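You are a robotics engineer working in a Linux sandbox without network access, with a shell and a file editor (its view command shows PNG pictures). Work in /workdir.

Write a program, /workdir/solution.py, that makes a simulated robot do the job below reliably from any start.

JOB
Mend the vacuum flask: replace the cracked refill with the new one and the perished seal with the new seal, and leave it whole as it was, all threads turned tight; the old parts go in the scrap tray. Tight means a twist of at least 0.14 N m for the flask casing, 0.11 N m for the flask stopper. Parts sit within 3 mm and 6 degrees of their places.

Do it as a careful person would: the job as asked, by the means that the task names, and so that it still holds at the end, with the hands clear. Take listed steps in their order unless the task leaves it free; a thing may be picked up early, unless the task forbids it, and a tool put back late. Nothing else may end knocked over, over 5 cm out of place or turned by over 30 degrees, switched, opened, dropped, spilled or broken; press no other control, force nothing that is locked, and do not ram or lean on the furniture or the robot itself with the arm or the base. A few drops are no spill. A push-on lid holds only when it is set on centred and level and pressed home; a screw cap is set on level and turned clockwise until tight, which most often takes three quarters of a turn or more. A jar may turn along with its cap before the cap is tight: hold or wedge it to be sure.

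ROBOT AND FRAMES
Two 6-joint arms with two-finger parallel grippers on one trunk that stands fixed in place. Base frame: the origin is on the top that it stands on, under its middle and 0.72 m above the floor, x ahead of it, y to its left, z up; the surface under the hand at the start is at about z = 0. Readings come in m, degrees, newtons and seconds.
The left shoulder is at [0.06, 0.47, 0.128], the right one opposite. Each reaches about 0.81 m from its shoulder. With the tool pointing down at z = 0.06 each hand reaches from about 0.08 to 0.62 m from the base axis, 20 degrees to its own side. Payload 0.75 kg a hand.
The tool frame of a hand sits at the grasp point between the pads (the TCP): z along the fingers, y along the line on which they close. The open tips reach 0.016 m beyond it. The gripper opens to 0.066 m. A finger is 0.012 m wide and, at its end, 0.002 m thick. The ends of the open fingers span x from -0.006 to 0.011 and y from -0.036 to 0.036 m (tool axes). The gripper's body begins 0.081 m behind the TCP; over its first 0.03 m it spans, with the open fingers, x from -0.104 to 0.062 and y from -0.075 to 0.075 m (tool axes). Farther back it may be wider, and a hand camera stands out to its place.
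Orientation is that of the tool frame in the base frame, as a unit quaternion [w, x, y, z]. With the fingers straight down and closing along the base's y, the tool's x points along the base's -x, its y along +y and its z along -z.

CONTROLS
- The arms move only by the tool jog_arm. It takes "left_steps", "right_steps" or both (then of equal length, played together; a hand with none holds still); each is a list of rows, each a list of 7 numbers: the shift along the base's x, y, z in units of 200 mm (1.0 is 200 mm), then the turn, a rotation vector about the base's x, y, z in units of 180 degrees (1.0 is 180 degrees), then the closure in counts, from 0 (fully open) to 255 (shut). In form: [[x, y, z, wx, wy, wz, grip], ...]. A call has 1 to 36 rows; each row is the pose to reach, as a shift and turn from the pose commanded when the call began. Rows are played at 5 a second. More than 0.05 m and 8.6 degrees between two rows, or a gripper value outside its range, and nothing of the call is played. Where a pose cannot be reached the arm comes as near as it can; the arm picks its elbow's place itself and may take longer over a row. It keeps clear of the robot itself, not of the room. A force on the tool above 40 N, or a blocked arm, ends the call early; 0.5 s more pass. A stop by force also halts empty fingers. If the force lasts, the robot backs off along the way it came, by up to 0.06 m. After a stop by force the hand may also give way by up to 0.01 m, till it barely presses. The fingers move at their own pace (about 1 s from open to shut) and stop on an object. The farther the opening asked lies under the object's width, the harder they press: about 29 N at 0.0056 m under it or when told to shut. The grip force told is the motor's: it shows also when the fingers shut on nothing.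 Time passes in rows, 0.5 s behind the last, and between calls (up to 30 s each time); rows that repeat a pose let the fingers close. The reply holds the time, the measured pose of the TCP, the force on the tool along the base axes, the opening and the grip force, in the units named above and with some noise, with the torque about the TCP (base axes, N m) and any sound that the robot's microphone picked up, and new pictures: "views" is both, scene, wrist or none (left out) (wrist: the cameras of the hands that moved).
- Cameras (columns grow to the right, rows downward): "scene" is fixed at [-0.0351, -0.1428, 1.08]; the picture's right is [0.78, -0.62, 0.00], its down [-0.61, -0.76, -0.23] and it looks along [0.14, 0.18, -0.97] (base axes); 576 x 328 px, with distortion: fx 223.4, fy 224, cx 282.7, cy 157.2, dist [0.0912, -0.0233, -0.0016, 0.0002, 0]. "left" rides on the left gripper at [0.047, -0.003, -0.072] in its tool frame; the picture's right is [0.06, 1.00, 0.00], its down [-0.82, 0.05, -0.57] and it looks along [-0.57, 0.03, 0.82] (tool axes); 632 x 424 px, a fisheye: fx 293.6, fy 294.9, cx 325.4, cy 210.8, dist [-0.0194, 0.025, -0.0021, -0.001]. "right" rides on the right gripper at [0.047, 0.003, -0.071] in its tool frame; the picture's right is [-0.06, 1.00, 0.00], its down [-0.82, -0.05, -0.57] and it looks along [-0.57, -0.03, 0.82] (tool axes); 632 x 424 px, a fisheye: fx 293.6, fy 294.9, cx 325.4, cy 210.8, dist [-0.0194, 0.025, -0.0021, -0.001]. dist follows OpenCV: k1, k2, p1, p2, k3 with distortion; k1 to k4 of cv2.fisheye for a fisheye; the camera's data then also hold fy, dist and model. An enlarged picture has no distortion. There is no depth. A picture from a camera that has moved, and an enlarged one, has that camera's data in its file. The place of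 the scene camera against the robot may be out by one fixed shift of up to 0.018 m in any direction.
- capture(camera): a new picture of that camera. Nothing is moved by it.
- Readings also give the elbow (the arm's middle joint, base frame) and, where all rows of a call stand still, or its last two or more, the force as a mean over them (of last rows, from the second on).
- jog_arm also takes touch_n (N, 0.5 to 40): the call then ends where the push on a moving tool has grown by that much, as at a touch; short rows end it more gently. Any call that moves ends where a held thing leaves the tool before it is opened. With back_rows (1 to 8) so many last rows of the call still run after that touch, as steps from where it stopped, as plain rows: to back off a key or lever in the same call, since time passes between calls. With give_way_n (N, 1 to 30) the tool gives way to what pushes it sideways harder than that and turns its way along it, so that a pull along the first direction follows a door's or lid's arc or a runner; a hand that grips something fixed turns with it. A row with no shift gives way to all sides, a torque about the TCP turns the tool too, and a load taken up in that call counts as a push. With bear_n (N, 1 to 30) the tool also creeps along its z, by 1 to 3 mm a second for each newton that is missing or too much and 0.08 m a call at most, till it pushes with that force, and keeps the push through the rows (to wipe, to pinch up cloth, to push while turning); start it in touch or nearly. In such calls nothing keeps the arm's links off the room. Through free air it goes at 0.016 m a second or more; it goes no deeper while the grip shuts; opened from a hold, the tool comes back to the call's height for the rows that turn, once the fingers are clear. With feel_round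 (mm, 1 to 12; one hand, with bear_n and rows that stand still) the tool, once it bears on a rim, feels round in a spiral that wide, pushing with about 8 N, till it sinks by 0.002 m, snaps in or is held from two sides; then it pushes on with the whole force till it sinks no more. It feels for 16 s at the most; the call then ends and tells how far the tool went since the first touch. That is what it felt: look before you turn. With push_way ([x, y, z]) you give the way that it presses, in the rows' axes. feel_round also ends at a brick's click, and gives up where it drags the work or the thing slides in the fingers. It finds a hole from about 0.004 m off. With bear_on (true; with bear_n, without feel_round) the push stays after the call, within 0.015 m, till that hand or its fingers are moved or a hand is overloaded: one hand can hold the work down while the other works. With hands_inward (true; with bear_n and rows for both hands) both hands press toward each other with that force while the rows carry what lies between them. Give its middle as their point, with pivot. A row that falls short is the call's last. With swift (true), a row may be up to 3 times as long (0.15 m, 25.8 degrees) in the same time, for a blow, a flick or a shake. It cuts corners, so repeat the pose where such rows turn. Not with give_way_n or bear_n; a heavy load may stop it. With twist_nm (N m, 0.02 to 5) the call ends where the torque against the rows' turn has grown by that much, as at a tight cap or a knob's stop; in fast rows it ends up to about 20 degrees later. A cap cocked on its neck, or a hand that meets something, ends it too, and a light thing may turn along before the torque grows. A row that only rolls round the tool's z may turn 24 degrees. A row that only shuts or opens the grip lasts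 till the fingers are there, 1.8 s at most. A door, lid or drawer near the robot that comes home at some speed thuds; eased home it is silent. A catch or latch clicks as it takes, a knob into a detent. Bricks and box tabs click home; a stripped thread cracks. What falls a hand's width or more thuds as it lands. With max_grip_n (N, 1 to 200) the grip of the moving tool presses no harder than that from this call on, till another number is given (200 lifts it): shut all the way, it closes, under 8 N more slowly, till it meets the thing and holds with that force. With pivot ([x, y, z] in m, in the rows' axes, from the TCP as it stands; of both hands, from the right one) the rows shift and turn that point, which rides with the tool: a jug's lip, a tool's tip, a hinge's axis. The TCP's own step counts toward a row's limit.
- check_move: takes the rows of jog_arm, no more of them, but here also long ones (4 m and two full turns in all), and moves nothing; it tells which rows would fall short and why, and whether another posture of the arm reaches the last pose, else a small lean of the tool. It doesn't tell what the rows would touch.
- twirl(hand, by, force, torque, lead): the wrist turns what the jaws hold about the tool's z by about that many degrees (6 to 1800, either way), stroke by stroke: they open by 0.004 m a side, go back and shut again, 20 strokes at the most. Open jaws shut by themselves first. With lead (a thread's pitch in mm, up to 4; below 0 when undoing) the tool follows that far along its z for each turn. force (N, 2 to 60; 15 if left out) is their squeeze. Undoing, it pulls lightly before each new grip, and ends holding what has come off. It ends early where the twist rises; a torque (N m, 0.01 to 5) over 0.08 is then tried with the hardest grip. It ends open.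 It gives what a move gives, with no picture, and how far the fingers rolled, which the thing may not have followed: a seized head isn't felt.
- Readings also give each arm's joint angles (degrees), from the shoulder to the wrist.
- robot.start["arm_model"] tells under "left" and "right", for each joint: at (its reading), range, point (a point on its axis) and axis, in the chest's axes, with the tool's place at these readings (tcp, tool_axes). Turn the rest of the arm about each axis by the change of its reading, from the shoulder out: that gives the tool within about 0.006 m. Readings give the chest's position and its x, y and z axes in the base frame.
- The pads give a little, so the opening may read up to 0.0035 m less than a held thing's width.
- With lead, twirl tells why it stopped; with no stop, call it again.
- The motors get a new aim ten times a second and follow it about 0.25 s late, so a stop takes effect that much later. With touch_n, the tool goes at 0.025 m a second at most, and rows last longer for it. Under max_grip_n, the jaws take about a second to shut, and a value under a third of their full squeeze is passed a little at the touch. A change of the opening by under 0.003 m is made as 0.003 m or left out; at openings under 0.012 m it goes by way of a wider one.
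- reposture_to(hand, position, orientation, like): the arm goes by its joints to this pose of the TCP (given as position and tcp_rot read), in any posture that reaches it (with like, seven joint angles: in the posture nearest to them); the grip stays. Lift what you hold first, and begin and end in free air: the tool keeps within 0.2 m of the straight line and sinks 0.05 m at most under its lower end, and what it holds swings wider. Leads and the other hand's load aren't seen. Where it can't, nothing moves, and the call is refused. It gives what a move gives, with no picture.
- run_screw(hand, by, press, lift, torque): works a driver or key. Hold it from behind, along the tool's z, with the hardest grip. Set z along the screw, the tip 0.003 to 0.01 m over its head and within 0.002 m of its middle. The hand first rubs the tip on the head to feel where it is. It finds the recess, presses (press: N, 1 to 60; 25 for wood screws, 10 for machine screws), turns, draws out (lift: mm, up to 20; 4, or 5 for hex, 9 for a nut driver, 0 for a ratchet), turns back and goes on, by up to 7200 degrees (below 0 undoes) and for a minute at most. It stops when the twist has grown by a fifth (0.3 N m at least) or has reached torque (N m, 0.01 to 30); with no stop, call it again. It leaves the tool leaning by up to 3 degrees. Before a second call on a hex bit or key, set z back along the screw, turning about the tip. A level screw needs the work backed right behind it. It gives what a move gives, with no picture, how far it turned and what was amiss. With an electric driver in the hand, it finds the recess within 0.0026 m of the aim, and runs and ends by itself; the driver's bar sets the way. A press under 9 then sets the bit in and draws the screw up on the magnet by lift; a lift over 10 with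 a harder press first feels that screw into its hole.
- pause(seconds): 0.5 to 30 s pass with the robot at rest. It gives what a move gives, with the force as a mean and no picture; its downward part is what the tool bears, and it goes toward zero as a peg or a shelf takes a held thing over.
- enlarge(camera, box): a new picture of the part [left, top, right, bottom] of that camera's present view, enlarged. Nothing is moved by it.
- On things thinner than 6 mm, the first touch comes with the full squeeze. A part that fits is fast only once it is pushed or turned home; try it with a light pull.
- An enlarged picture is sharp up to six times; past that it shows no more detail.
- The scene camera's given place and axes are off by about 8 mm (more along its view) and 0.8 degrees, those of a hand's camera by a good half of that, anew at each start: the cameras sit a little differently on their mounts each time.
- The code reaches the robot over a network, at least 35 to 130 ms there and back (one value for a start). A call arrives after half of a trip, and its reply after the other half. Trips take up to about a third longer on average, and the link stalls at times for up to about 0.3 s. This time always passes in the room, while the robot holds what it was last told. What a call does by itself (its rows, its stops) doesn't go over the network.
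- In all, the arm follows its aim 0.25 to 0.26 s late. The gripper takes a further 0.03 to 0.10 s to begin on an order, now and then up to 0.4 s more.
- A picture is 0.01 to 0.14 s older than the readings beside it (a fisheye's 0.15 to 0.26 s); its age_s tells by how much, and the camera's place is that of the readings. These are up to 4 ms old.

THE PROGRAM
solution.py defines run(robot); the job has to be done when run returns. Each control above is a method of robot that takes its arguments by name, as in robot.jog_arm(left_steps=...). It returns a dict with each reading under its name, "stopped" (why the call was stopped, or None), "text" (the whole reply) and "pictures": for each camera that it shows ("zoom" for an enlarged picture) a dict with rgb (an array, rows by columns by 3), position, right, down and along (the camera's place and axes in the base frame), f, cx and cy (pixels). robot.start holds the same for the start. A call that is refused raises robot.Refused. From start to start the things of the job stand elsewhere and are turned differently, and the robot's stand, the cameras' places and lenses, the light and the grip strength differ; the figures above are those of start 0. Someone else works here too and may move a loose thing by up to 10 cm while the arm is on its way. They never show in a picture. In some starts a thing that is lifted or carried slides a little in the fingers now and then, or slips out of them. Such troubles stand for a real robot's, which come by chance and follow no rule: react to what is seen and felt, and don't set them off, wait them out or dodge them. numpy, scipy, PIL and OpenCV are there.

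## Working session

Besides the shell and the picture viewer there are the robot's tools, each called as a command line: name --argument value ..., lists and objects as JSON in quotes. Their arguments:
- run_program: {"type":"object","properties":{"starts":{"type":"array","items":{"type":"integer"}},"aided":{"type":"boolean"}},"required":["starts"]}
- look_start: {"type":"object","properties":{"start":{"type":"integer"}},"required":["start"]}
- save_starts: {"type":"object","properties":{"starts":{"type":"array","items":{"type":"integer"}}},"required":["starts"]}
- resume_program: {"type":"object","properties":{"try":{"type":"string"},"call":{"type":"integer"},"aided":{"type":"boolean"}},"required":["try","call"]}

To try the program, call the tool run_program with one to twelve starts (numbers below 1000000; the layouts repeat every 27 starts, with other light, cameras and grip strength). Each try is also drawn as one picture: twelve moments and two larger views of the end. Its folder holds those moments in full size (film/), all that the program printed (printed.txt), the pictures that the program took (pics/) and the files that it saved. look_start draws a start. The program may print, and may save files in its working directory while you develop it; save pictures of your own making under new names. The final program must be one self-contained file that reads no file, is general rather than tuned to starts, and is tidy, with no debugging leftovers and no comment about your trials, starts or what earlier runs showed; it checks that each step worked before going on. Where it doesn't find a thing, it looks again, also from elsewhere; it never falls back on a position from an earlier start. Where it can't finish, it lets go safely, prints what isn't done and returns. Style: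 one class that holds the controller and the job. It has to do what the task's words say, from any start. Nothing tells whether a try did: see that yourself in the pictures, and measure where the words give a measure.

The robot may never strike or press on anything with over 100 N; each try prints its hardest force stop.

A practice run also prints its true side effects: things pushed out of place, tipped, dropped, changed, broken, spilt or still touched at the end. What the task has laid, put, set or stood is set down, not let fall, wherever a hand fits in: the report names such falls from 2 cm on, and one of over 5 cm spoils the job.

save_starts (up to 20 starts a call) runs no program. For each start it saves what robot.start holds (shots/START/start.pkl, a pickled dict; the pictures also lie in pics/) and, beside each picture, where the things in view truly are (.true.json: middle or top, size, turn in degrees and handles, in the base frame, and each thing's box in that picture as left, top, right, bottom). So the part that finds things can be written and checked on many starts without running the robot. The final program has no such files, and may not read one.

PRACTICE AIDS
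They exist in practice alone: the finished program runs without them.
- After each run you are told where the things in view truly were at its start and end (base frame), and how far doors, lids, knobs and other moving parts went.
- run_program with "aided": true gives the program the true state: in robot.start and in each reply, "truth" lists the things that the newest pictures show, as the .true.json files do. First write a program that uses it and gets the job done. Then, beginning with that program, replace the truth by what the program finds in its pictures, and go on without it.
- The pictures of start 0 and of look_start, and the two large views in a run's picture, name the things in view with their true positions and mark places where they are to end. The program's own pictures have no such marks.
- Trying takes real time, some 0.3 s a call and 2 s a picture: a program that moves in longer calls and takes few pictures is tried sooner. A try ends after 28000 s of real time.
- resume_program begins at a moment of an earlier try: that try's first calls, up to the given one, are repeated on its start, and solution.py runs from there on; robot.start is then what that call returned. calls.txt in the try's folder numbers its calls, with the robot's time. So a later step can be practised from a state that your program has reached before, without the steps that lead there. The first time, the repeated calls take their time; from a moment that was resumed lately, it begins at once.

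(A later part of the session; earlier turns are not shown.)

View /workdir/runs/076_start445/film.png

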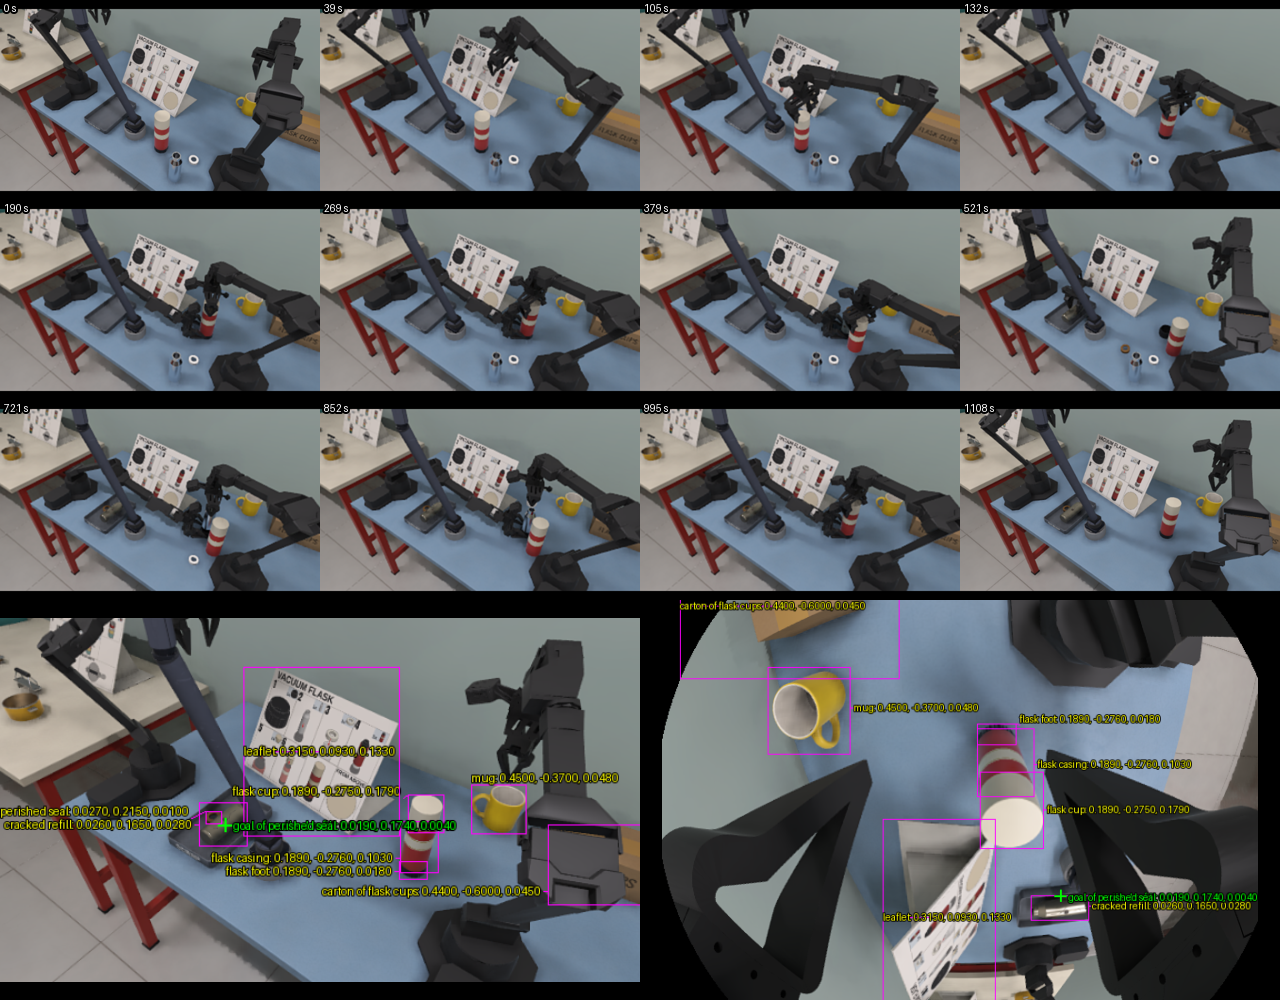

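```bash
cd /workdir; wc -l src/*; cat src/a_head.py src/e_ctrl.py
```

```text
    55 src/a_head.py
    86 src/b_parts.py
   324 src/c_geom.py
   124 src/d_map.py
   627 src/e_ctrl.py
   126 src/f_plan.py
   685 src/g_skills.py
  2027 total
"""Mends the vacuum flask with two arms.

The hand on the side of the spare parts (the worker) handles things from above;
the hand on the side of the scrap tray (the holder) steadies the foot and takes
the old parts away. Things are found in the pictures of the hand cameras, and
each close look also refines a model of where the hands truly are.
"""
from itertools import takewhile
from types import SimpleNamespace as Record

import cv2
import numpy as np
from scipy.optimize import least_squares
from scipy.spatial import ConvexHull
from scipy.spatial.distance import cdist
from scipy.spatial.transform import Rotation

UP = np.array([0.0, 0.0, 1.0])
OPEN, SHUT = 0, 255

# ---- The robot (metres; points of a hand are in its tool frame) ----

SHOULDER = {"left": np.array([0.06, 0.47, 0.128]), "right": np.array([0.06, -0.47, 0.128])}
JOINT_SIGN = {"left": np.array([-1, 1, 1, -1, 1, -1]), "right": np.ones(6)}
JOINT_LOW = np.radians([-170, -100, 38, -165, -100, -168])
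JOINT_HIGH = np.radians([170, 66, 168, 165, 122, 168])
# How far a joint's command may lead it either way before friction lets it follow.
JOINT_PLAY = np.radians([0.14, 0.38, 0.27, 0.16, 0.16, 0.12])
STRAIGHT_WRIST = np.radians(11)
UPPER_ARM, ELBOW_KINK = np.hypot(0.3, 0.05955), np.arctan2(0.05955, 0.3)
FOREARM, WRIST_TO_TCP = 0.3, 0.1997
WIDEST = 0.066
FINGERTIPS = np.array([0.0025, 0.0, 0.016])
PINCH = np.array([0.001, 0.0, 0.016])
CAMERA_AT = {"left": np.array([0.0472, -0.0028, -0.0715]), "right": np.array([0.0472, 0.0028, -0.0715])}
CAMERA_AXES = {
    "left": np.array([[0.06, 0.9982, 0.0], [-0.8174, 0.0492, -0.574], [-0.573, 0.0344, 0.8188]]).T,
    "right": np.array([[-0.06, 0.9982, 0.0], [-0.8174, -0.0492, -0.574], [-0.573, -0.0344, 0.8188]]).T,
}
# Corners of a finger from its tip; the first five lie on the outline that the camera sees.
FINGER = 1e-3 * np.array([
    [14.05, 23.15, -46.7], [5, 1.6, 0], [5, 0, 0], [-5, 0, 0], [-21.9, 4.8, -46.5],
    [-5, 1.6, 0], [33, 31, -58], [33, 6, -58], [-31, 31, -58], [-31, 5, -58], [33, 31, -85], [-31, 5, -85]])
# Balls (x, y, z, radius) that cover one finger, and the rest of the hand.
FINGER_BALLS = 1e-3 * np.array([
    [2.5, 2, 10, 6], [3, 6, -4, 11], [4, 11, -24, 18], [-12, 17, -45, 18], [20, 17, -45, 18], [0, 17, -68, 22]])
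HAND_BALLS = 1e-3 * np.array([
    [0, -55, -88, 26], [0, -20, -88, 26], [0, 20, -88, 26], [0, 55, -88, 26], [53, 0, -85, 17],
    [-80, 0, -120, 36], [-45, 0, -120, 25], [0, 0, -120, 38], [0, 0, -160, 38], [0, 0, -200, 42]])
POST_RADIUS, POST_HEIGHT = 0.055, 0.08
SHAFT_FOOT, SHAFT_WAY, SHAFT_RADIUS = np.array([0.0, 0.0, 0.06]), np.array([-0.287, 0.0, 0.958]), 0.03
# Usual size of an arm's errors: six joint offsets, a shift of its base, a turn of its camera.
ERROR_SIZE = np.r_[np.radians([1.5, 0.8, 0.8, 3, 3, 2]), [0.004] * 3, np.radians([0.5] * 3)]
# How much they change from one posture to the next.
ERROR_DRIFT = np.r_[np.radians([0.1, 0.15, 0.15, 0.35, 0.35, 0.35]), [0.0004] * 3, np.radians([0.02] * 3)]


class FlaskMender:
    """The controller of both arms, and the job."""

    def __init__(self, robot):
        self.robot = robot
        self.reading = dict(robot.start)
        # What is believed of both arms' errors and of the things' places, and the covariance of that.
        self.belief = np.zeros(24 + 3 * len(THINGS))
        self.doubt = np.diag(np.r_[ERROR_SIZE, ERROR_SIZE, np.zeros(3 * len(THINGS))] ** 2)
        self.hands = []
        for first, side in ((0, "left"), (12, "right")):
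            self.hands.append(Record(
                side=side, slots=np.arange(first, first + 12), errors=self.belief[first:first + 12],
                tips_seen=(FINGERTIPS - CAMERA_AT[side]) @ CAMERA_AXES[side], lens=robot.start["pictures"][side],
                closure=OPEN, load=None, last_look=np.zeros(6), slack=np.zeros(6)))
        self.things = []
        for first, (name, shape, stage) in zip(range(24, len(self.belief), 3), THINGS):
            self.things.append(Record(name=name, shape=shape, stage=stage, slots=np.arange(first, first + 3),
                                      place=self.belief[first:first + 3], standing=False, lying=None))
        self.flask, self.casing, self.refill, self.seal, self.old_refill, self.old_seal = self.things
        self.overviews, self.random = [], np.random.default_rng(0)
        self.in_trouble = self.refitting = False
        self.worker = self.holder = self.work = self.holder_rest = self.closed_height = self.tray_side = None
        self.tray = self.bare = self.clutter = self.off_table = None

    # ---- Readings and the model of the arms ----

    def call(self, control, **arguments):
        reply = getattr(self.robot, control)(**arguments)
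        self.reading.update(reply)
        return reply

    @staticmethod
    def require(condition, complaint):
        if not condition:
            raise RuntimeError(complaint)

    def other(self, hand):
        return self.hands[hand is self.hands[0]]

    def opening(self, hand):
        return self.reading[hand.side + "_opening"]

    def read_pose(self, hand):
        w, x, y, z = self.reading[hand.side + "_tcp_rot"]
        return np.array(self.reading[hand.side + "_position"]), Rotation.from_quat([x, y, z, w]).as_matrix()

    def joints(self, hand):
        """The joint angles as read, sharpened by the finer reading of the tool's pose."""
        told = np.radians(np.delete(self.reading[hand.side + "_joint angles"], 2))
        sharp = inverse(hand.side, *self.read_pose(hand), told[3])
        return sharp if np.abs(sharp - told).max() < 0.03 else told

    def pose(self, hand, joints=None, errors=None):
        """Where the pinch point truly is, and the tool's true axes."""
        joints = self.joints(hand) if joints is None else joints
        errors = hand.errors if errors is None else errors
        tcp, axes = forward(hand.side, joints + errors[:6])[:2]
        return tcp + errors[6:9] + axes @ PINCH, axes

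    def solve(self, hand, point, axes, forearm_roll=0.0):
        """The joint readings that truly put the pinch point there; NaN where the arm can't."""
        joints = inverse(hand.side, point - axes @ PINCH - hand.errors[6:9], axes, forearm_roll) - hand.errors[:6]
        within = ((joints > JOINT_LOW) & (joints < JOINT_HIGH)).all(-1, keepdims=True)
        return np.where(within, joints, np.nan)

    def camera(self, hand, joints, errors=None):
        errors = hand.errors if errors is None else errors
        point, axes = self.pose(hand, joints, errors)
        camera_axes = axes @ turned(errors[9:]) @ CAMERA_AXES[hand.side]
        return point + axes @ (FINGERTIPS - PINCH) - camera_axes @ hand.tips_seen, camera_axes

    def load_pose(self, hand):
        """The base and the axis of what the hand holds."""
        point, axes = self.pose(hand)
        return point + axes @ hand.load.base, axes @ hand.load.axis

    def fresh_view(self, hand, picture):
        view = make_view(picture)
        view.hand, view.joints, view.opening, view.load = hand, self.joints(hand), self.opening(hand), hand.load
        return self.place_view(view)

    def place_view(self, view):
        """Gives a view the true place of its camera, and of the fingers, the load and the post in front of it."""
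        hand, load = view.hand, view.load
        view.eye, view.axes = self.camera(hand, view.joints)
        point, axes = self.pose(hand, view.joints)
        corners = FINGER + FINGERTIPS - PINCH + [0, view.opening / 2, 0]
        shaft = SHAFT_FOOT + grid([-0.03, 0.03], [-0.03, 0.03]).reshape(-1, 1, 3) + np.outer([0.04, 0.6], SHAFT_WAY)
        solids = [point + (corners * [1, side, 1]) @ axes.T for side in (-1, 1)] + [shaft.reshape(-1, 3)]
        if load:
            ring = load.base + load.shape.radius * toward(np.arange(0, 360, 30))[:, :2] @ across(load.axis)
            solids.append(point + np.vstack([ring, ring + load.axis * load.shape.height]) @ axes.T)
        view.screens = [ConvexHull(solid).equations - [0, 0, 0, 0.0005] for solid in solids]
        return view

    # ---- Plain moves ----

    def play(self, hand, poses, closure=None, **options):
        """Sets the fingers and takes the tool through poses (as read), one to a row; true if a twist ended that."""
        tcp, axes = self.read_pose(hand)
        poses = [pose for pair in zip([(tcp, axes), *poses], poses) for pose in poses_between(*pair, 0.048, 0.145)]
        if closure is not None:
            hand.closure, poses = closure, [(tcp, axes), *poses]
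        postures = inverse(hand.side, *map(np.array, zip((tcp, axes), *poses)), self.joints(hand)[3])
        for change in np.nan_to_num(np.diff(postures, axis=0)):
            hand.slack = np.clip(hand.slack + change, -JOINT_PLAY, JOINT_PLAY)
        for first in range(0, len(poses), 36):
            part = poses[first:first + 36]
            rows = [np.r_[(p - tcp) / 0.2, turn_between(axes, a) / np.pi].tolist() + [hand.closure] for p, a in part]
            stopped = self.call("jog_arm", **{hand.side + "_steps": rows}, views="none", **options)["stopped"]
            if stopped:
                self.require("torque grew" in stopped, stopped)
                return True
            tcp, axes = part[-1]
        return False

    def nudge(self, hand, shift, turn=(0, 0, 0), step=0.02):
        """Shifts and turns the tool along a straight line; returns both as one vector."""
        tcp, axes = self.read_pose(hand)
        self.play(hand, poses_between((tcp, axes), (tcp + shift, turned(turn) @ axes), step, 0.12))
        return np.r_[shift, turn]

    def glide(self, hand, point, axes, step=0.02):
        """Heads straight for a true pose. A joint that turns back is asked for its play on top."""
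        now = self.joints(hand)
        change = inverse(hand.side, point - axes @ PINCH - hand.errors[6:9], axes, now[3]) - hand.errors[:6] - now
        self.require(np.isfinite(change).all(), f"the {hand.side} hand can't reach its aim")
        change += (np.sign(change) * JOINT_PLAY - hand.slack) * np.minimum(1, np.abs(change) / np.radians(0.15)) ** 2
        (tcp, start), (aim, end) = forward(hand.side, now)[:2], forward(hand.side, now + change)[:2]
        return self.nudge(hand, aim - tcp, turn_between(start, end), step)

    def settle(self, hand, point, axes, within=0.001):
        """Goes to a true pose nearby and works off what the soft joints leave over."""
        for _ in range(6):
            now, now_axes = self.pose(hand)
            miss, askew = np.linalg.norm((point - now) * [1, 1, 0.6]), np.linalg.norm(turn_between(now_axes, axes))
            if miss < within and askew < 6 * within + 0.003:
                return
            self.glide(hand, point, axes)

    def go_straight(self, hand, point, axes, within=0.001, step=0.02):
        """A straight way in short stretches, each of which corrects the last one's drift."""
        start = self.pose(hand)[0]
        count = int(np.linalg.norm(point - start) / step) + 1
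        for k in range(1, count + 1):
            self.glide(hand, start + (point - start) * k / count, axes, step / 3)
        self.settle(hand, point, axes, within)

    def rise(self, hand, height):
        """Takes the pinch straight up to a height, or as near to that as the arm reaches."""
        point, axes = self.pose(hand)
        rises = np.linspace(0, height - point[2], 16)
        reachable = np.isfinite(self.solve(hand, point + np.outer(rises, UP), axes, self.joints(hand)[3])).all(-1)
        rise = rises[reachable].max(initial=0)
        if rise > 0.004:
            self.go_straight(hand, point + rise * UP, axes, 0.004, 0.03)

    def push_down(self, hand, point, axes, force=4, step=0.003):
        """Lowers the pinch toward a point; true if it bears on something with that force first. It then eases off."""
        free, push, stalls, strain = 5.0, 0.0, 0, np.zeros(6)
        while self.pose(hand)[0][2] > point[2] + 0.0005:
            height = self.pose(hand)[0][2]
            if stalls < 2 and push < free + 8:
                strain += self.glide(hand, np.r_[point[:2], height - step], axes)
            else:
                strain += self.nudge(hand, -0.0025 * UP)
            push = self.reading[hand.side + "_ft_force"][2]
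            if height - self.pose(hand)[0][2] > step / 2 and push < free + 4:
                free, stalls, strain = max(push, 0), 0, np.zeros(6)
                continue
            stalls += 1
            if push - free > force + 10 * (stalls == 1) or push > 32 or stalls > 5 + force / 1.5:
                self.nudge(hand, -0.8 * strain[:3], -0.8 * strain[3:], 0.005)
                return True
        return False

    def lean_down(self, hand):
        """Leans lightly on a standing thing that the hand holds, as the joints might else creep and lift it."""
        for _ in range(7):
            if self.reading[hand.side + "_ft_force"][2] < 4:
                self.nudge(hand, -0.003 * UP)

    def grip(self, hand, width, force=200):
        """Opens the fingers to a width or, with none, shuts them on what is between them."""
        self.play(hand, [self.read_pose(hand)], closure_for(width), max_grip_n=force)

    def roll(self, hand, degrees, **options):
        """Grips hard and turns the last joint alone, anticlockwise above zero; true if a twist ended that."""
        tcp, axes = self.read_pose(hand)
        angles = np.radians(np.r_[np.linspace(0, degrees, int(abs(degrees) / 6) + 2)[1:], degrees])
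        return self.play(hand, [(tcp, axes @ about(2, -angle)) for angle in angles], SHUT, max_grip_n=200, **options)

    # ---- Keeping clear ----

    def balls(self, hand, joints, load=None):
        """Balls (x, y, z, radius) that cover the hand, its load and, last of all, nine for the arm."""
        tcp, axes, elbow, wrist = forward(hand.side, joints + hand.errors[:6])
        finger = FINGER_BALLS + [0, WIDEST / 2, 0, 0]
        local = np.vstack([finger, finger * [1, -1, 1, 1], HAND_BALLS] + ([] if load is None else [load.balls]))
        middles = [tcp[..., None, :] + np.einsum("...ij,kj->...ki", axes, local[:, :3])]
        for start, end, shares in ((wrist, elbow, [0.15, 0.3, 0.45, 0.6, 0.8]),
                                   (elbow, SHOULDER[hand.side], [0, 0.2, 0.4, 0.6])):
            middles.append(start[..., None, :] + (end - start)[..., None, :] * np.array(shares)[:, None])
        middles = np.concatenate(middles, -2) + hand.errors[6:9]
        radii = np.r_[local[:, 3], [0.04] * 5, [0.055] * 4]
        return np.concatenate([middles, np.broadcast_to(radii[:, None], middles.shape[:-1] + (1,))], -1)

    def room_at(self, points, ignore=(), clutter=True):
        """The distance of points from the post, the tray, the job's things and whatever else stands there."""
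        gaps = [gap_to_cylinder(points, SHAFT_FOOT, POST_RADIUS, POST_HEIGHT),
< truncated lines 278-423 >
...ew(hand, picture)

    def find_own_fingers(self, hand):
        """Learns how the camera sits on the hand."""
        view = make_view(self.call("enlarge", camera=hand.side, box=[130, 60, 520, 320])["pictures"]["zoom"])
        view.eye, view.axes = CAMERA_AT[hand.side], CAMERA_AXES[hand.side]
        tips, share = find_fingertips(view, self.opening(hand))
        if share > 0.5:
            hand.tips_seen = (tips - view.eye) @ view.axes
        return share > 0.5

    def put(self, thing, place, spread=0.005):
        """Notes that a thing now stands at about this place."""
        thing.place[:], thing.standing = place, True
        self.doubt[thing.slots] = self.doubt[:, thing.slots] = 0
        self.doubt[thing.slots, thing.slots] = np.array([spread, spread, 0.0003]) ** 2

    def inspect(self, view, thing):
        """Fits an upright thing to a view; if it is there, its place and the arm's errors are corrected by that."""
        hand, top = view.hand, thing.place + UP * thing.shape.height
        self.place_view(view)
        moved, hand.last_look = np.abs(view.joints - hand.last_look).max(), view.joints
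        self.doubt[hand.slots, hand.slots] += ERROR_DRIFT ** 2 * min(1.0, 0.05 + moved)
        effect = np.zeros((6, len(self.belief)))
        effect[:3, thing.slots] = np.eye(3)
        for slot, change in zip(hand.slots, 1e-4 * np.eye(12)):
            eye, axes = self.camera(hand, view.joints, hand.errors + change)
            turn = turn_between(view.axes, axes)
            effect[:, slot] = -1e4 * np.r_[eye - view.eye + np.cross(turn, top - view.eye), turn]
        expected = effect @ self.doubt @ effect.T
        found = match(view, thing.shape, thing.place, UP, expected + loosely(0.001, 0.3))
        self.debug_fit(view, thing, found)
        if found.share < 0.6:
            return False
        miss = np.r_[found.top - top, np.cross(UP, found.axis)[:2]]
        weight = np.linalg.inv((expected + found.doubt * (1 + (4 * (1 - found.share)) ** 4))[:5, :5])
        surprise = miss @ weight @ miss
        self.debug_surprise(surprise)
        if surprise > 25:
            return False
        gain = self.doubt @ effect[:5].T @ weight
        self.belief += gain @ miss
        self.doubt -= gain @ effect[:5] @ self.doubt
        self.doubt = (self.doubt + self.doubt.T) / 2
        return True

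    def shows(self, view, thing):
        """How much of a thing's outline lies free in a view."""
        points = outline(Record(**{**vars(view), "screens": []}), thing.shape, thing.place, UP)[0]
        ends = thing.place + np.outer([0, thing.shape.height], UP)
        if len(points) < 20 or not in_sight(Record(**{**vars(view), "screens": []}), ends).all():
            return 0.0
        rays = points[:, None] + (view.eye - points)[:, None] * np.linspace(0.02, 0.9, 30)[:, None]
        return float((in_sight(view, points) & (self.room_at(rays, [thing], False).min(1) > 0)).mean())

    def study(self, thing, views):
        """Inspects a thing in those views that show it well; tells in how many it was found."""
        good = [view for view in views if self.shows(view, thing) > 0.7]
        good.sort(key=lambda view: unit(view.eye - thing.place)[2])
        count = sum(self.inspect(view, thing) for view in good)
        for view in views:
            self.place_view(view)
        return count

    def possible_places(self, thing, within):
        """The cells of the map where a thing may have got to, within so far of its last place."""
        points = map_points(0.01)
        reach = np.min([apart(points, shoulder) for shoulder in SHOULDER.values()], 0)
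        allowed = (self.room_at(points) > 0.5 * thing.shape.radius) & (ring_mean(self.bare, 0.035, 0.06) > 0.4)
        return allowed & (reach > 0.11) & (reach < 0.6) & (apart(points, thing.place) < within)

    def in_tray(self, thing, views):
        """Whether the views show an old part lying in the tray; that is then noted as its place."""
        inside = gap_to_tray(self.tray, map_points()) < -0.01
        if thing is self.old_refill:
            warm = merged(views, "warm", REFILL.radius)
            warm = np.maximum(warm - np.median(warm[inside]), 0)
            merits = rectangles(warm, (REFILL.height, 2 * REFILL.radius), range(0, 180, 10)).max(0)
        else:
            merits = likeness(views, thing.shape) * (thing is self.old_seal)
        place, merit = next(peaks(merits * inside, 1))
        self.debug_peak(thing, place, merit)
        if merit > 0.09:
            thing.place[:] = place
        return merit > 0.09

    def locate(self, thing, views, within=np.inf):
        """Searches the views for a standing thing: of the likeliest places it takes the one that most views confirm."""
        thing.standing = False
        before, best = (self.belief.copy(), self.doubt.copy()), (0, None, None)
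        for place, merit in peaks(likeness(views, thing.shape) * self.possible_places(thing, within), 3):
            self.debug_peak(thing, place, merit)
            if merit > 0.09:
                self.put(thing, place, 0.004 if self.flask.standing else 0.02)
                tried = merit * self.study(thing, views), self.belief.copy(), self.doubt.copy()
                best = tried if tried[0] > best[0] else best
                self.belief[:], self.doubt[:] = before
        thing.standing = best[0] > 0
        if thing.standing:
            self.belief[:], self.doubt[:] = best[1:]
        for view in views:
            self.place_view(view)
        return thing.standing

    def locate_fallen(self, thing, views, within):
        """Searches the views for a long part that lies on its side."""
        shape, bearings, fits = thing.shape, np.arange(0, 180, 6), []
        if shape.height < 2 * shape.radius:
            return False
        tones = sum(merged(views, name, shape.radius) for name in ("warm", "not table")) / 2
        merits = rectangles(tones, (shape.height, 2 * shape.radius), bearings)
        for place, merit in peaks(merits.max(0) * self.possible_places(thing, within), 4):
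            middle, along = place + shape.radius * UP, toward(on_map(bearings[merits.argmax(0)], place))
            self.debug_peak(thing, place, merit)
            for view in sorted(views, key=lambda view: np.linalg.norm(view.eye - middle))[:4 if merit > 0.2 else 0]:
                if in_sight(view, middle + np.outer([-0.5, 0, 0.5], along * shape.height)).all():
                    fits += [match_fallen(view, shape, middle, axis) for axis in (along, -along)]
        fits = [fit for fit in fits if fit.share > 0.55]
        self.debug_fallen(thing, fits)
        if fits:
            thing.lying = max(fits, key=lambda fit: fit.share)
            thing.place[:] = thing.lying.middle * [1, 1, 0]
        return bool(fits)

    def map_bare_table(self):
        bare = sum(from_above(view, "table", 0.0)[0] > 0.5 for view in self.overviews) > 0
        patches = cv2.connectedComponents((ring_mean(bare, 0, 0.012) > 0.9).astype(np.uint8))[1]
        self.bare = ring_mean(patches == 1 + np.bincount(patches.ravel(), minlength=2)[1:].argmax(), 0, 0.012) > 0.02

    def behind_flask(self):
        """The cells of the map that the overviews would show, were the flask not in the way."""
        hidden, shown = np.zeros((2,) + MAP_SHAPE, bool)
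        points = map_points()
        for view in self.overviews if self.flask.standing else ():
            rays = points + (view.eye - points) * np.linspace(0, FLASK.height / view.eye[2], 8)[:, None, None, None]
            seen = from_above(view, "table", 0.0)[1]
            blocked = apart(rays, self.flask.place).min(0) < FLASK.radius + 0.015
            hidden, shown = hidden | seen & blocked, shown | seen & ~blocked
        return hidden & ~shown

    def map_table(self):
        """Maps where the table has been seen bare; whatever else stands on it is kept clear of."""
        self.map_bare_table()
        bare = self.bare
        table = np.zeros(MAP_SHAPE, np.uint8)
        cv2.fillConvexPoly(table, cv2.convexHull(cv2.findNonZero(bare.astype(np.uint8))), 1)
        self.off_table = MAP_CELL * cv2.distanceTransform(table, cv2.DIST_L2, 5)
        self.tray = self.clutter = None
        self.tray = find_tray(self.overviews, self.off_table > 0.05)
        points = map_points()
        known = (self.room_at(points) < 0.02) | self.behind_flask()
        for shoulder in SHOULDER.values():
            known |= (np.abs(points - shoulder + [0.04, 0, 0])[..., :2] < [0.16, 0.125]).all(-1)
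        unknown = (self.off_table > 0) & ~bare & ~known
        unknown = ring_mean(ring_mean(unknown, 0, 0.032) > 0.97, 0, 0.045) * unknown > 0.01
        self.clutter = MAP_CELL * cv2.distanceTransform((~unknown).astype(np.uint8), cv2.DIST_L2, 5)

    def take_stock(self):
        """Finds everything in the overviews taken so far."""
        middle = grid(np.arange(0, 0.25, 0.01), np.arange(-0.35, 0.35, 0.01)).reshape(-1, 3)
        for hand in self.hands:
            views = [view for view in self.overviews if view.hand is hand]
            for view in views:
                view.table_colour = usual_colour(views, middle)
        self.map_bare_table()
        self.locate(self.flask, self.overviews)
        self.map_table()
        self.locate(self.seal, self.overviews)
        self.locate(self.refill, self.overviews)

    def measure(self, hand, thing):
        """Looks closely at a standing thing; true if it is where it is expected, and its place is then exact."""
        ends = thing.place + np.outer([0, thing.shape.height], UP)
        view = self.close_up(hand, ends, thing.shape.radius + 0.01)
        if self.inspect(view, thing):
            return True
        before = self.belief.copy(), self.doubt.copy()
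        self.put(thing, thing.place, 0.008)
        self.doubt[hand.slots, hand.slots] += (0.4 * ERROR_SIZE) ** 2
        if self.inspect(view, thing):
            return True
        self.belief[:], self.doubt[:] = before
        return False

    def sight_load(self, viewer, carrier, length):
        """Looks at the lower end of a held part to learn how it sits; true if that is about as expected."""
        load, (base, axis), own = carrier.load, self.load_pose(carrier), viewer is carrier
        view = self.close_up(viewer, base + np.outer([-0.008, length], axis), load.shape.radius + 0.008)
        if own:
            view.screens.pop()
        for spread in [0.002] if own else [0.002, 0.006]:
            found = match(view, load.shape, *self.load_pose(carrier), loosely(spread, 700 * spread))
            self.debug_load(view, carrier, found)
            if found.share > 0.65 and found.rim_share > 0.62 * own:
                self.hold(carrier, load.thing, found.base, found.axis, square=own)
                return True
        return False

    def sight_slid_load(self, hand):
        """Looks for a part that may have slid or swung in the fingers."""
        view, load = self.overview(hand), hand.load
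        view.screens.pop()
        found = match_held(view, load.shape, *self.pose(hand), load.base, load.axis)
        self.debug_slid(view, hand, found)
        if found.merit > 1.15:
            self.hold(hand, load.thing, found.base, found.axis, square=True)

    def casing_height(self, at_most=0.05):
        """How high over the base of the held foot the holder's camera shows the red of the casing to begin."""
        view = self.close_up(self.holder, self.held_foot() + np.outer([0.01, at_most], UP), 0.035)
        base, heights = self.held_foot(), np.arange(0.012, at_most, 0.0001)
        spokes = toward(bearing_of(view.eye - base) + np.arange(-30, 31, 3))
        wall = base + CASING.radius * spokes[:, None] + np.outer(heights, UP)
        red, green, _ = np.moveaxis(sample(view.rgb.astype(np.float32), project(view, wall)), -1, 0)
        redness = np.median(red - green, 0)
        return heights[np.cumsum(max(0.4 * redness.max(), 8) - redness).argmax()]

    def casing_middle(self):
        """Where the worker, with its fingers round the casing on the foot, sees its axis at the height of the grip."""
        base = self.flask.place + 0.027 * UP
        view = self.close_up(self.worker, base + np.outer([0, CASING.grip], UP), CASING.radius + 0.008)
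        found = match(view, CASING, base, UP, loosely(0.003, 1.5))
        self.debug_middle(view, found)
        base, axis = (found.base, found.axis) if found.share > 0.6 else (base, UP)
        return base + axis * (FLASK.grip - base[2])

    def overview(self, hand):
        """A whole picture, with the colour that the table has in it once that has been mapped."""
        self.call("pause", seconds=0.5)
        view = self.fresh_view(hand, self.call("capture", camera=hand.side)["pictures"][hand.side])
        if self.bare is not None:
            points = map_points()[self.bare][::7]
            points = points[in_sight(view, points)]
            nearest = points[np.argsort(apart(points, view.eye))[:1500]]
            view.table_colour = usual_colour([view], nearest) if len(nearest) else self.overviews[0].table_colour
        return view

    def survey(self, hand, stations):
        """Takes a picture from each station that the hand is free to go to."""
        mirror, views = 1 if hand.side == "left" else -1, []
        for x, y, bearing, dip in stations:
            pose = np.array([x, y * mirror, SAFE_HEIGHT]), attitude(bearing * mirror, dip)
            if self.clearance(hand, self.solve(hand, *pose), load=hand.load) > 0.01:
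                self.travel(hand, *pose)
                views.append(self.overview(hand))
        return views

    def search(self, hand, thing):
        """Looks for a thing that is not where it was: from round its last place, then from farther off."""
        print(f"Looking for the {thing.name}.")
        self.rise(hand, thing.shape.height + 0.04)
        self.make_way_for(hand)
        thing.standing, thing.lying, views = False, None, []
        bearings = bearing_of(thing.place - SHOULDER[hand.side]) + np.arange(-120, 121, 15)
        points, axes = thing.place * [1, 1, 0] + SAFE_HEIGHT * UP - 0.1 * toward(bearings), attitude(bearings)
        risks = self.risk(hand, points, axes) + 0.001 * np.abs(bearings - bearings.mean())
        while len(views) < 3 and risks.min() < 1:
            best = risks.argmin()
            self.travel(hand, points[best], axes[best])
            views.append(self.overview(hand))
            risks[np.abs(bearings - bearings[best]) < 50] = np.inf
        for stations, within in (([], 0.16), (STATIONS, 0.25), (MORE_STATIONS, np.inf)):
            if stations and hand is self.worker:
                self.send_holder_off()
            views += self.survey(hand, stations)
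            if views and (self.in_tray(thing, views) or self.locate(thing, views, within)
                          or self.locate_fallen(thing, views, within)):
                return
        raise RuntimeError(f"the {thing.name} can't be found")
```

```bash
cd /workdir; sed -n 218,372p src/e_ctrl.py
```

```text
            gaps.append(gap_to_prism(gap_to_tray(self.tray, points), points, TRAY_RIM))
        if self.clutter is not None and clutter:
            gaps.append(gap_to_prism(on_map(self.clutter, points), points, CLUTTER_HEIGHT))
        return np.min(gaps, 0)

    def clearance(self, hand, joints, ignore=(), load=None, others=None, table=False):
        """The least gap round the arm in each of these postures; -1 for one that it can't take.

        others are the balls of the other arm; left out, that arm counts where it now is.
        """
        balls = self.balls(hand, joints, load)
        middles, radii = balls[..., :3], balls[..., 3]
        gaps = self.room_at(middles, ignore)
        for side, shoulder in SHOULDER.items():
            part = slice(0, -9 if side == hand.side else None)
            for radius, height in ((0.105, 0.02), (0.097, 0.17)):
                beside = gap_to_cylinder(middles[..., part, :], shoulder, radius, height)
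                gaps[..., part] = np.minimum(gaps[..., part], beside)
        other = self.other(hand)
        others = self.balls(other, self.joints(other), other.load) if others is None else others
        if len(others):
            gaps_between = cdist(np.nan_to_num(middles).reshape(-1, 3), others[:, :3]) - others[:, 3]
            gaps = np.minimum(gaps, gaps_between.min(1).reshape(gaps.shape))
        if table:
            gaps = np.minimum(gaps, middles[..., 2] + 0.016)
        return np.nan_to_num((gaps - radii).min(-1), nan=-1.0)

    def rate_routes(self, hand, routes):
        """The cost and the least gap of routes, each given by the joint angles at its five corners."""
        legs = np.diff(routes, axis=1)
        postures = routes[:, :-1, None] + legs[:, :, None] * np.linspace(0.04, 1, 25)[:, None]
        gaps = self.clearance(hand, postures, load=hand.load, table=True)
        lengths = np.linalg.norm(legs * [1, 1, 1, 0.5, 0.5, 0.2], axis=-1)
        # With its wrist straight the arm keeps less closely to its way.
        straight = np.abs(postures[..., 4]) < STRAIGHT_WRIST
        tight = 8 * risk_of(gaps - 0.01 * straight) + 2 * straight
        costs = lengths.sum(1) + (tight.mean(2) * (lengths + 0.1)).sum(1) + 0.3 * tight.max((1, 2))
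        # A load travels low, where a slip does least harm; an empty hand passes over whatever may have been moved.
        corners = self.pose(hand, routes)[0]
        heights, span = corners[:, 1:4, 2].mean(1), apart(corners[0, 0], corners[0, -1])
        costs += 8 * heights if hand.load else 60 * np.maximum(0.23 - heights, 0) * max(0, span - 0.06)
        return costs + 30 * np.maximum(corners[..., 2].max(1) - SAFE_HEIGHT - 0.04, 0), gaps.min((1, 2))

    def plan_route(self, hand, goal):
        """The corners of a short way to the goal that keeps well clear of everything, and its least gap."""
        start = self.joints(hand)
        ends, end_axes = self.pose(hand, np.array([start, goal]))
        middle, middle_axes = self.pose(hand, (start + goal) / 2)
        detours = grid(*[[0, -0.06, 0.06, -0.13, 0.13]] * 2).reshape(-1, 3)
        routes = []
        for level in (0, 0.05, 0.1, 0.15, 0.19, 0.23, 0.27, 0.3, 0.33):
            raised = np.vstack([ends, middle + detours])
            raised[:, 2] = np.maximum(raised[:, 2], level)
            corners = self.solve(hand, raised, np.concatenate([end_axes, [middle_axes] * len(detours)]))
            corners[:2] = np.where(np.isnan(corners[:2]), [start, goal], corners[:2])
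            routes += [[start, corners[0], via, corners[1], goal]
                       for via in [corners[:2].mean(0), *corners[2:]] if not np.isnan(via).any()]
        routes = np.array(routes)
        costs, gaps = self.rate_routes(hand, routes)
        end_gaps = self.clearance(hand, np.array([start, goal]), load=hand.load, table=True)
        # If the best of those is tighter than its ends, its corners are shifted at random till it isn't.
        for spread in (0.25, 0.25, 0.15, 0.15, 0.08, 0.08):
            if gaps[costs.argmin()] > min(0.018, end_gaps.min() - 0.002):
                break
            routes = np.tile(routes[np.argsort(costs)[:5]], (40, 1, 1))
            shifts = self.random.normal(size=(195, 3, 6)) * [0.4, 0.6, 0.6, 1, 1, 1] * spread
            shifts *= self.random.random((195, 3, 1)) < 0.5
            routes[5:, 1:4] = np.clip(routes[5:, 1:4] + shifts, JOINT_LOW, JOINT_HIGH)
            costs, gaps = self.rate_routes(hand, routes)
        # A way may begin closer to something than it should, as long as it leads off from there.
        return routes[costs.argmin()], gaps[costs.argmin()] - min(0, end_gaps[0])

    def postures_along(self, hand, corners):
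        """Joint angles along a route, one set for each row."""
        postures, pace = [], 0.02 if hand.load else 0.04
        for start, end in zip(corners[:-1], corners[1:]):
            tcps, turns = forward(hand.side, np.linspace(start, end, 41))[:2]
            shift = np.linalg.norm(np.diff(tcps, axis=0), axis=1).max()
            turn = max(np.linalg.norm(turn_between(a, b)) for a, b in zip(turns[:-1], turns[1:]))
            count = int(np.ceil(max(40 * shift / pace, 40 * turn / 0.13, np.abs(end - start).max() / 0.15) - 0.02))
            postures += list(np.linspace(start, end, count + 1)[1:])
        return postures

    def travel(self, hand, point, axes, may_ask=True):
        """Takes the hand through free air to a true pose; where it is tight, it may ask the other to make way."""
        goal = self.solve(hand, point, axes)
        if np.isnan(goal).any():
            goal = self.solve(hand, point, axes, np.pi)
        self.require(np.isfinite(goal).all(), f"the {hand.side} hand can't reach its aim")
        for _ in range(4):
            route, gap = self.plan_route(hand, goal)
            if gap < 0.012 and may_ask and self.make_way_for(hand):
                route, gap = self.plan_route(hand, goal)
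            self.require(gap > -0.006, f"the {hand.side} hand has no free way")
            self.follow(hand, self.postures_along(hand, route))
            now, now_axes = self.pose(hand)
            if np.linalg.norm(now - point) < 0.035 and np.linalg.norm(turn_between(now_axes, axes)) < 0.25:
                return
        raise RuntimeError(f"the {hand.side} hand doesn't get to its aim")

    def follow(self, hand, postures):
        """Takes the arm through postures in rows, and by its joints where the wrist has to pass through straight."""
        postures = [posture for posture in postures[:-1] if abs(posture[4]) > STRAIGHT_WRIST] + postures[-1:]
        while postures:
            bend = self.joints(hand)[4]
            done = list(takewhile(lambda posture: posture[4] * bend > 0.02, postures))
            if done:
                self.play(hand, [forward(hand.side, posture)[:2] for posture in done])
            del postures[:len(done)]
            if postures:
                # Rows let the forearm's roll stray, so a second try begins from the last posture as it was planned.
                count = self.go_by_joints(hand, postures[:6]) or (
                    self.go_by_joints(hand, done[:-4:-1]) and self.go_by_joints(hand, postures[:6]))
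                if not count:
                    return
                del postures[:count]

    def go_by_joints(self, hand, postures):
        """Goes to the first of these postures that the arm finds a way to; tells which that was, counting from 1."""
        for count, posture in enumerate(postures, 1):
            tcp, axes = forward(hand.side, posture)[:2]
            x, y, z, w = Rotation.from_matrix(axes).as_quat()
            try:
                reply = self.call("reposture_to", hand=hand.side, position=tcp.tolist(), orientation=[w, x, y, z],
                                  like=np.insert(np.degrees(posture), 2, 0).tolist())
            except self.robot.Refused:
                continue
            self.require(not reply["stopped"], reply["stopped"])
            return count
        return 0

    # ---- Looking ----

    def close_up(self, hand, points, margin=0.012):
        """An enlarged picture round these points."""
        self.call("pause", seconds=0.5)
        lens = self.fresh_view(hand, hand.lens)
        pixels = project(lens, (points[:, None] + margin * np.vstack([np.eye(3), -np.eye(3)])).reshape(-1, 3))
        size = np.array(lens.rgb.shape[1::-1])
        box = np.r_[np.clip(pixels.min(0), 0, size - 40), np.clip(pixels.max(0), 40, size)]
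        picture = self.call("enlarge", camera=hand.side, box=[int(edge) for edge in box])["pictures"]["zoom"]
        return self.fresh_view(hand, picture)

    def find_own_fingers(self, hand):
        """Learns how the camera sits on the hand."""
        view = make_view(self.call("enlarge", camera=hand.side, box=[130, 60, 520, 320])["pictures"]["zoom"])
        view.eye, view.axes = CAMERA_AT[hand.side], CAMERA_AXES[hand.side]
        tips, share = find_fingertips(view, self.opening(hand))
        if share > 0.5:
            hand.tips_seen = (tips - view.eye) @ view.axes
        return share > 0.5

    def put(self, thing, place, spread=0.005):
        """Notes that a thing now stands at about this place."""
        thing.place[:], thing.standing = place, True
```

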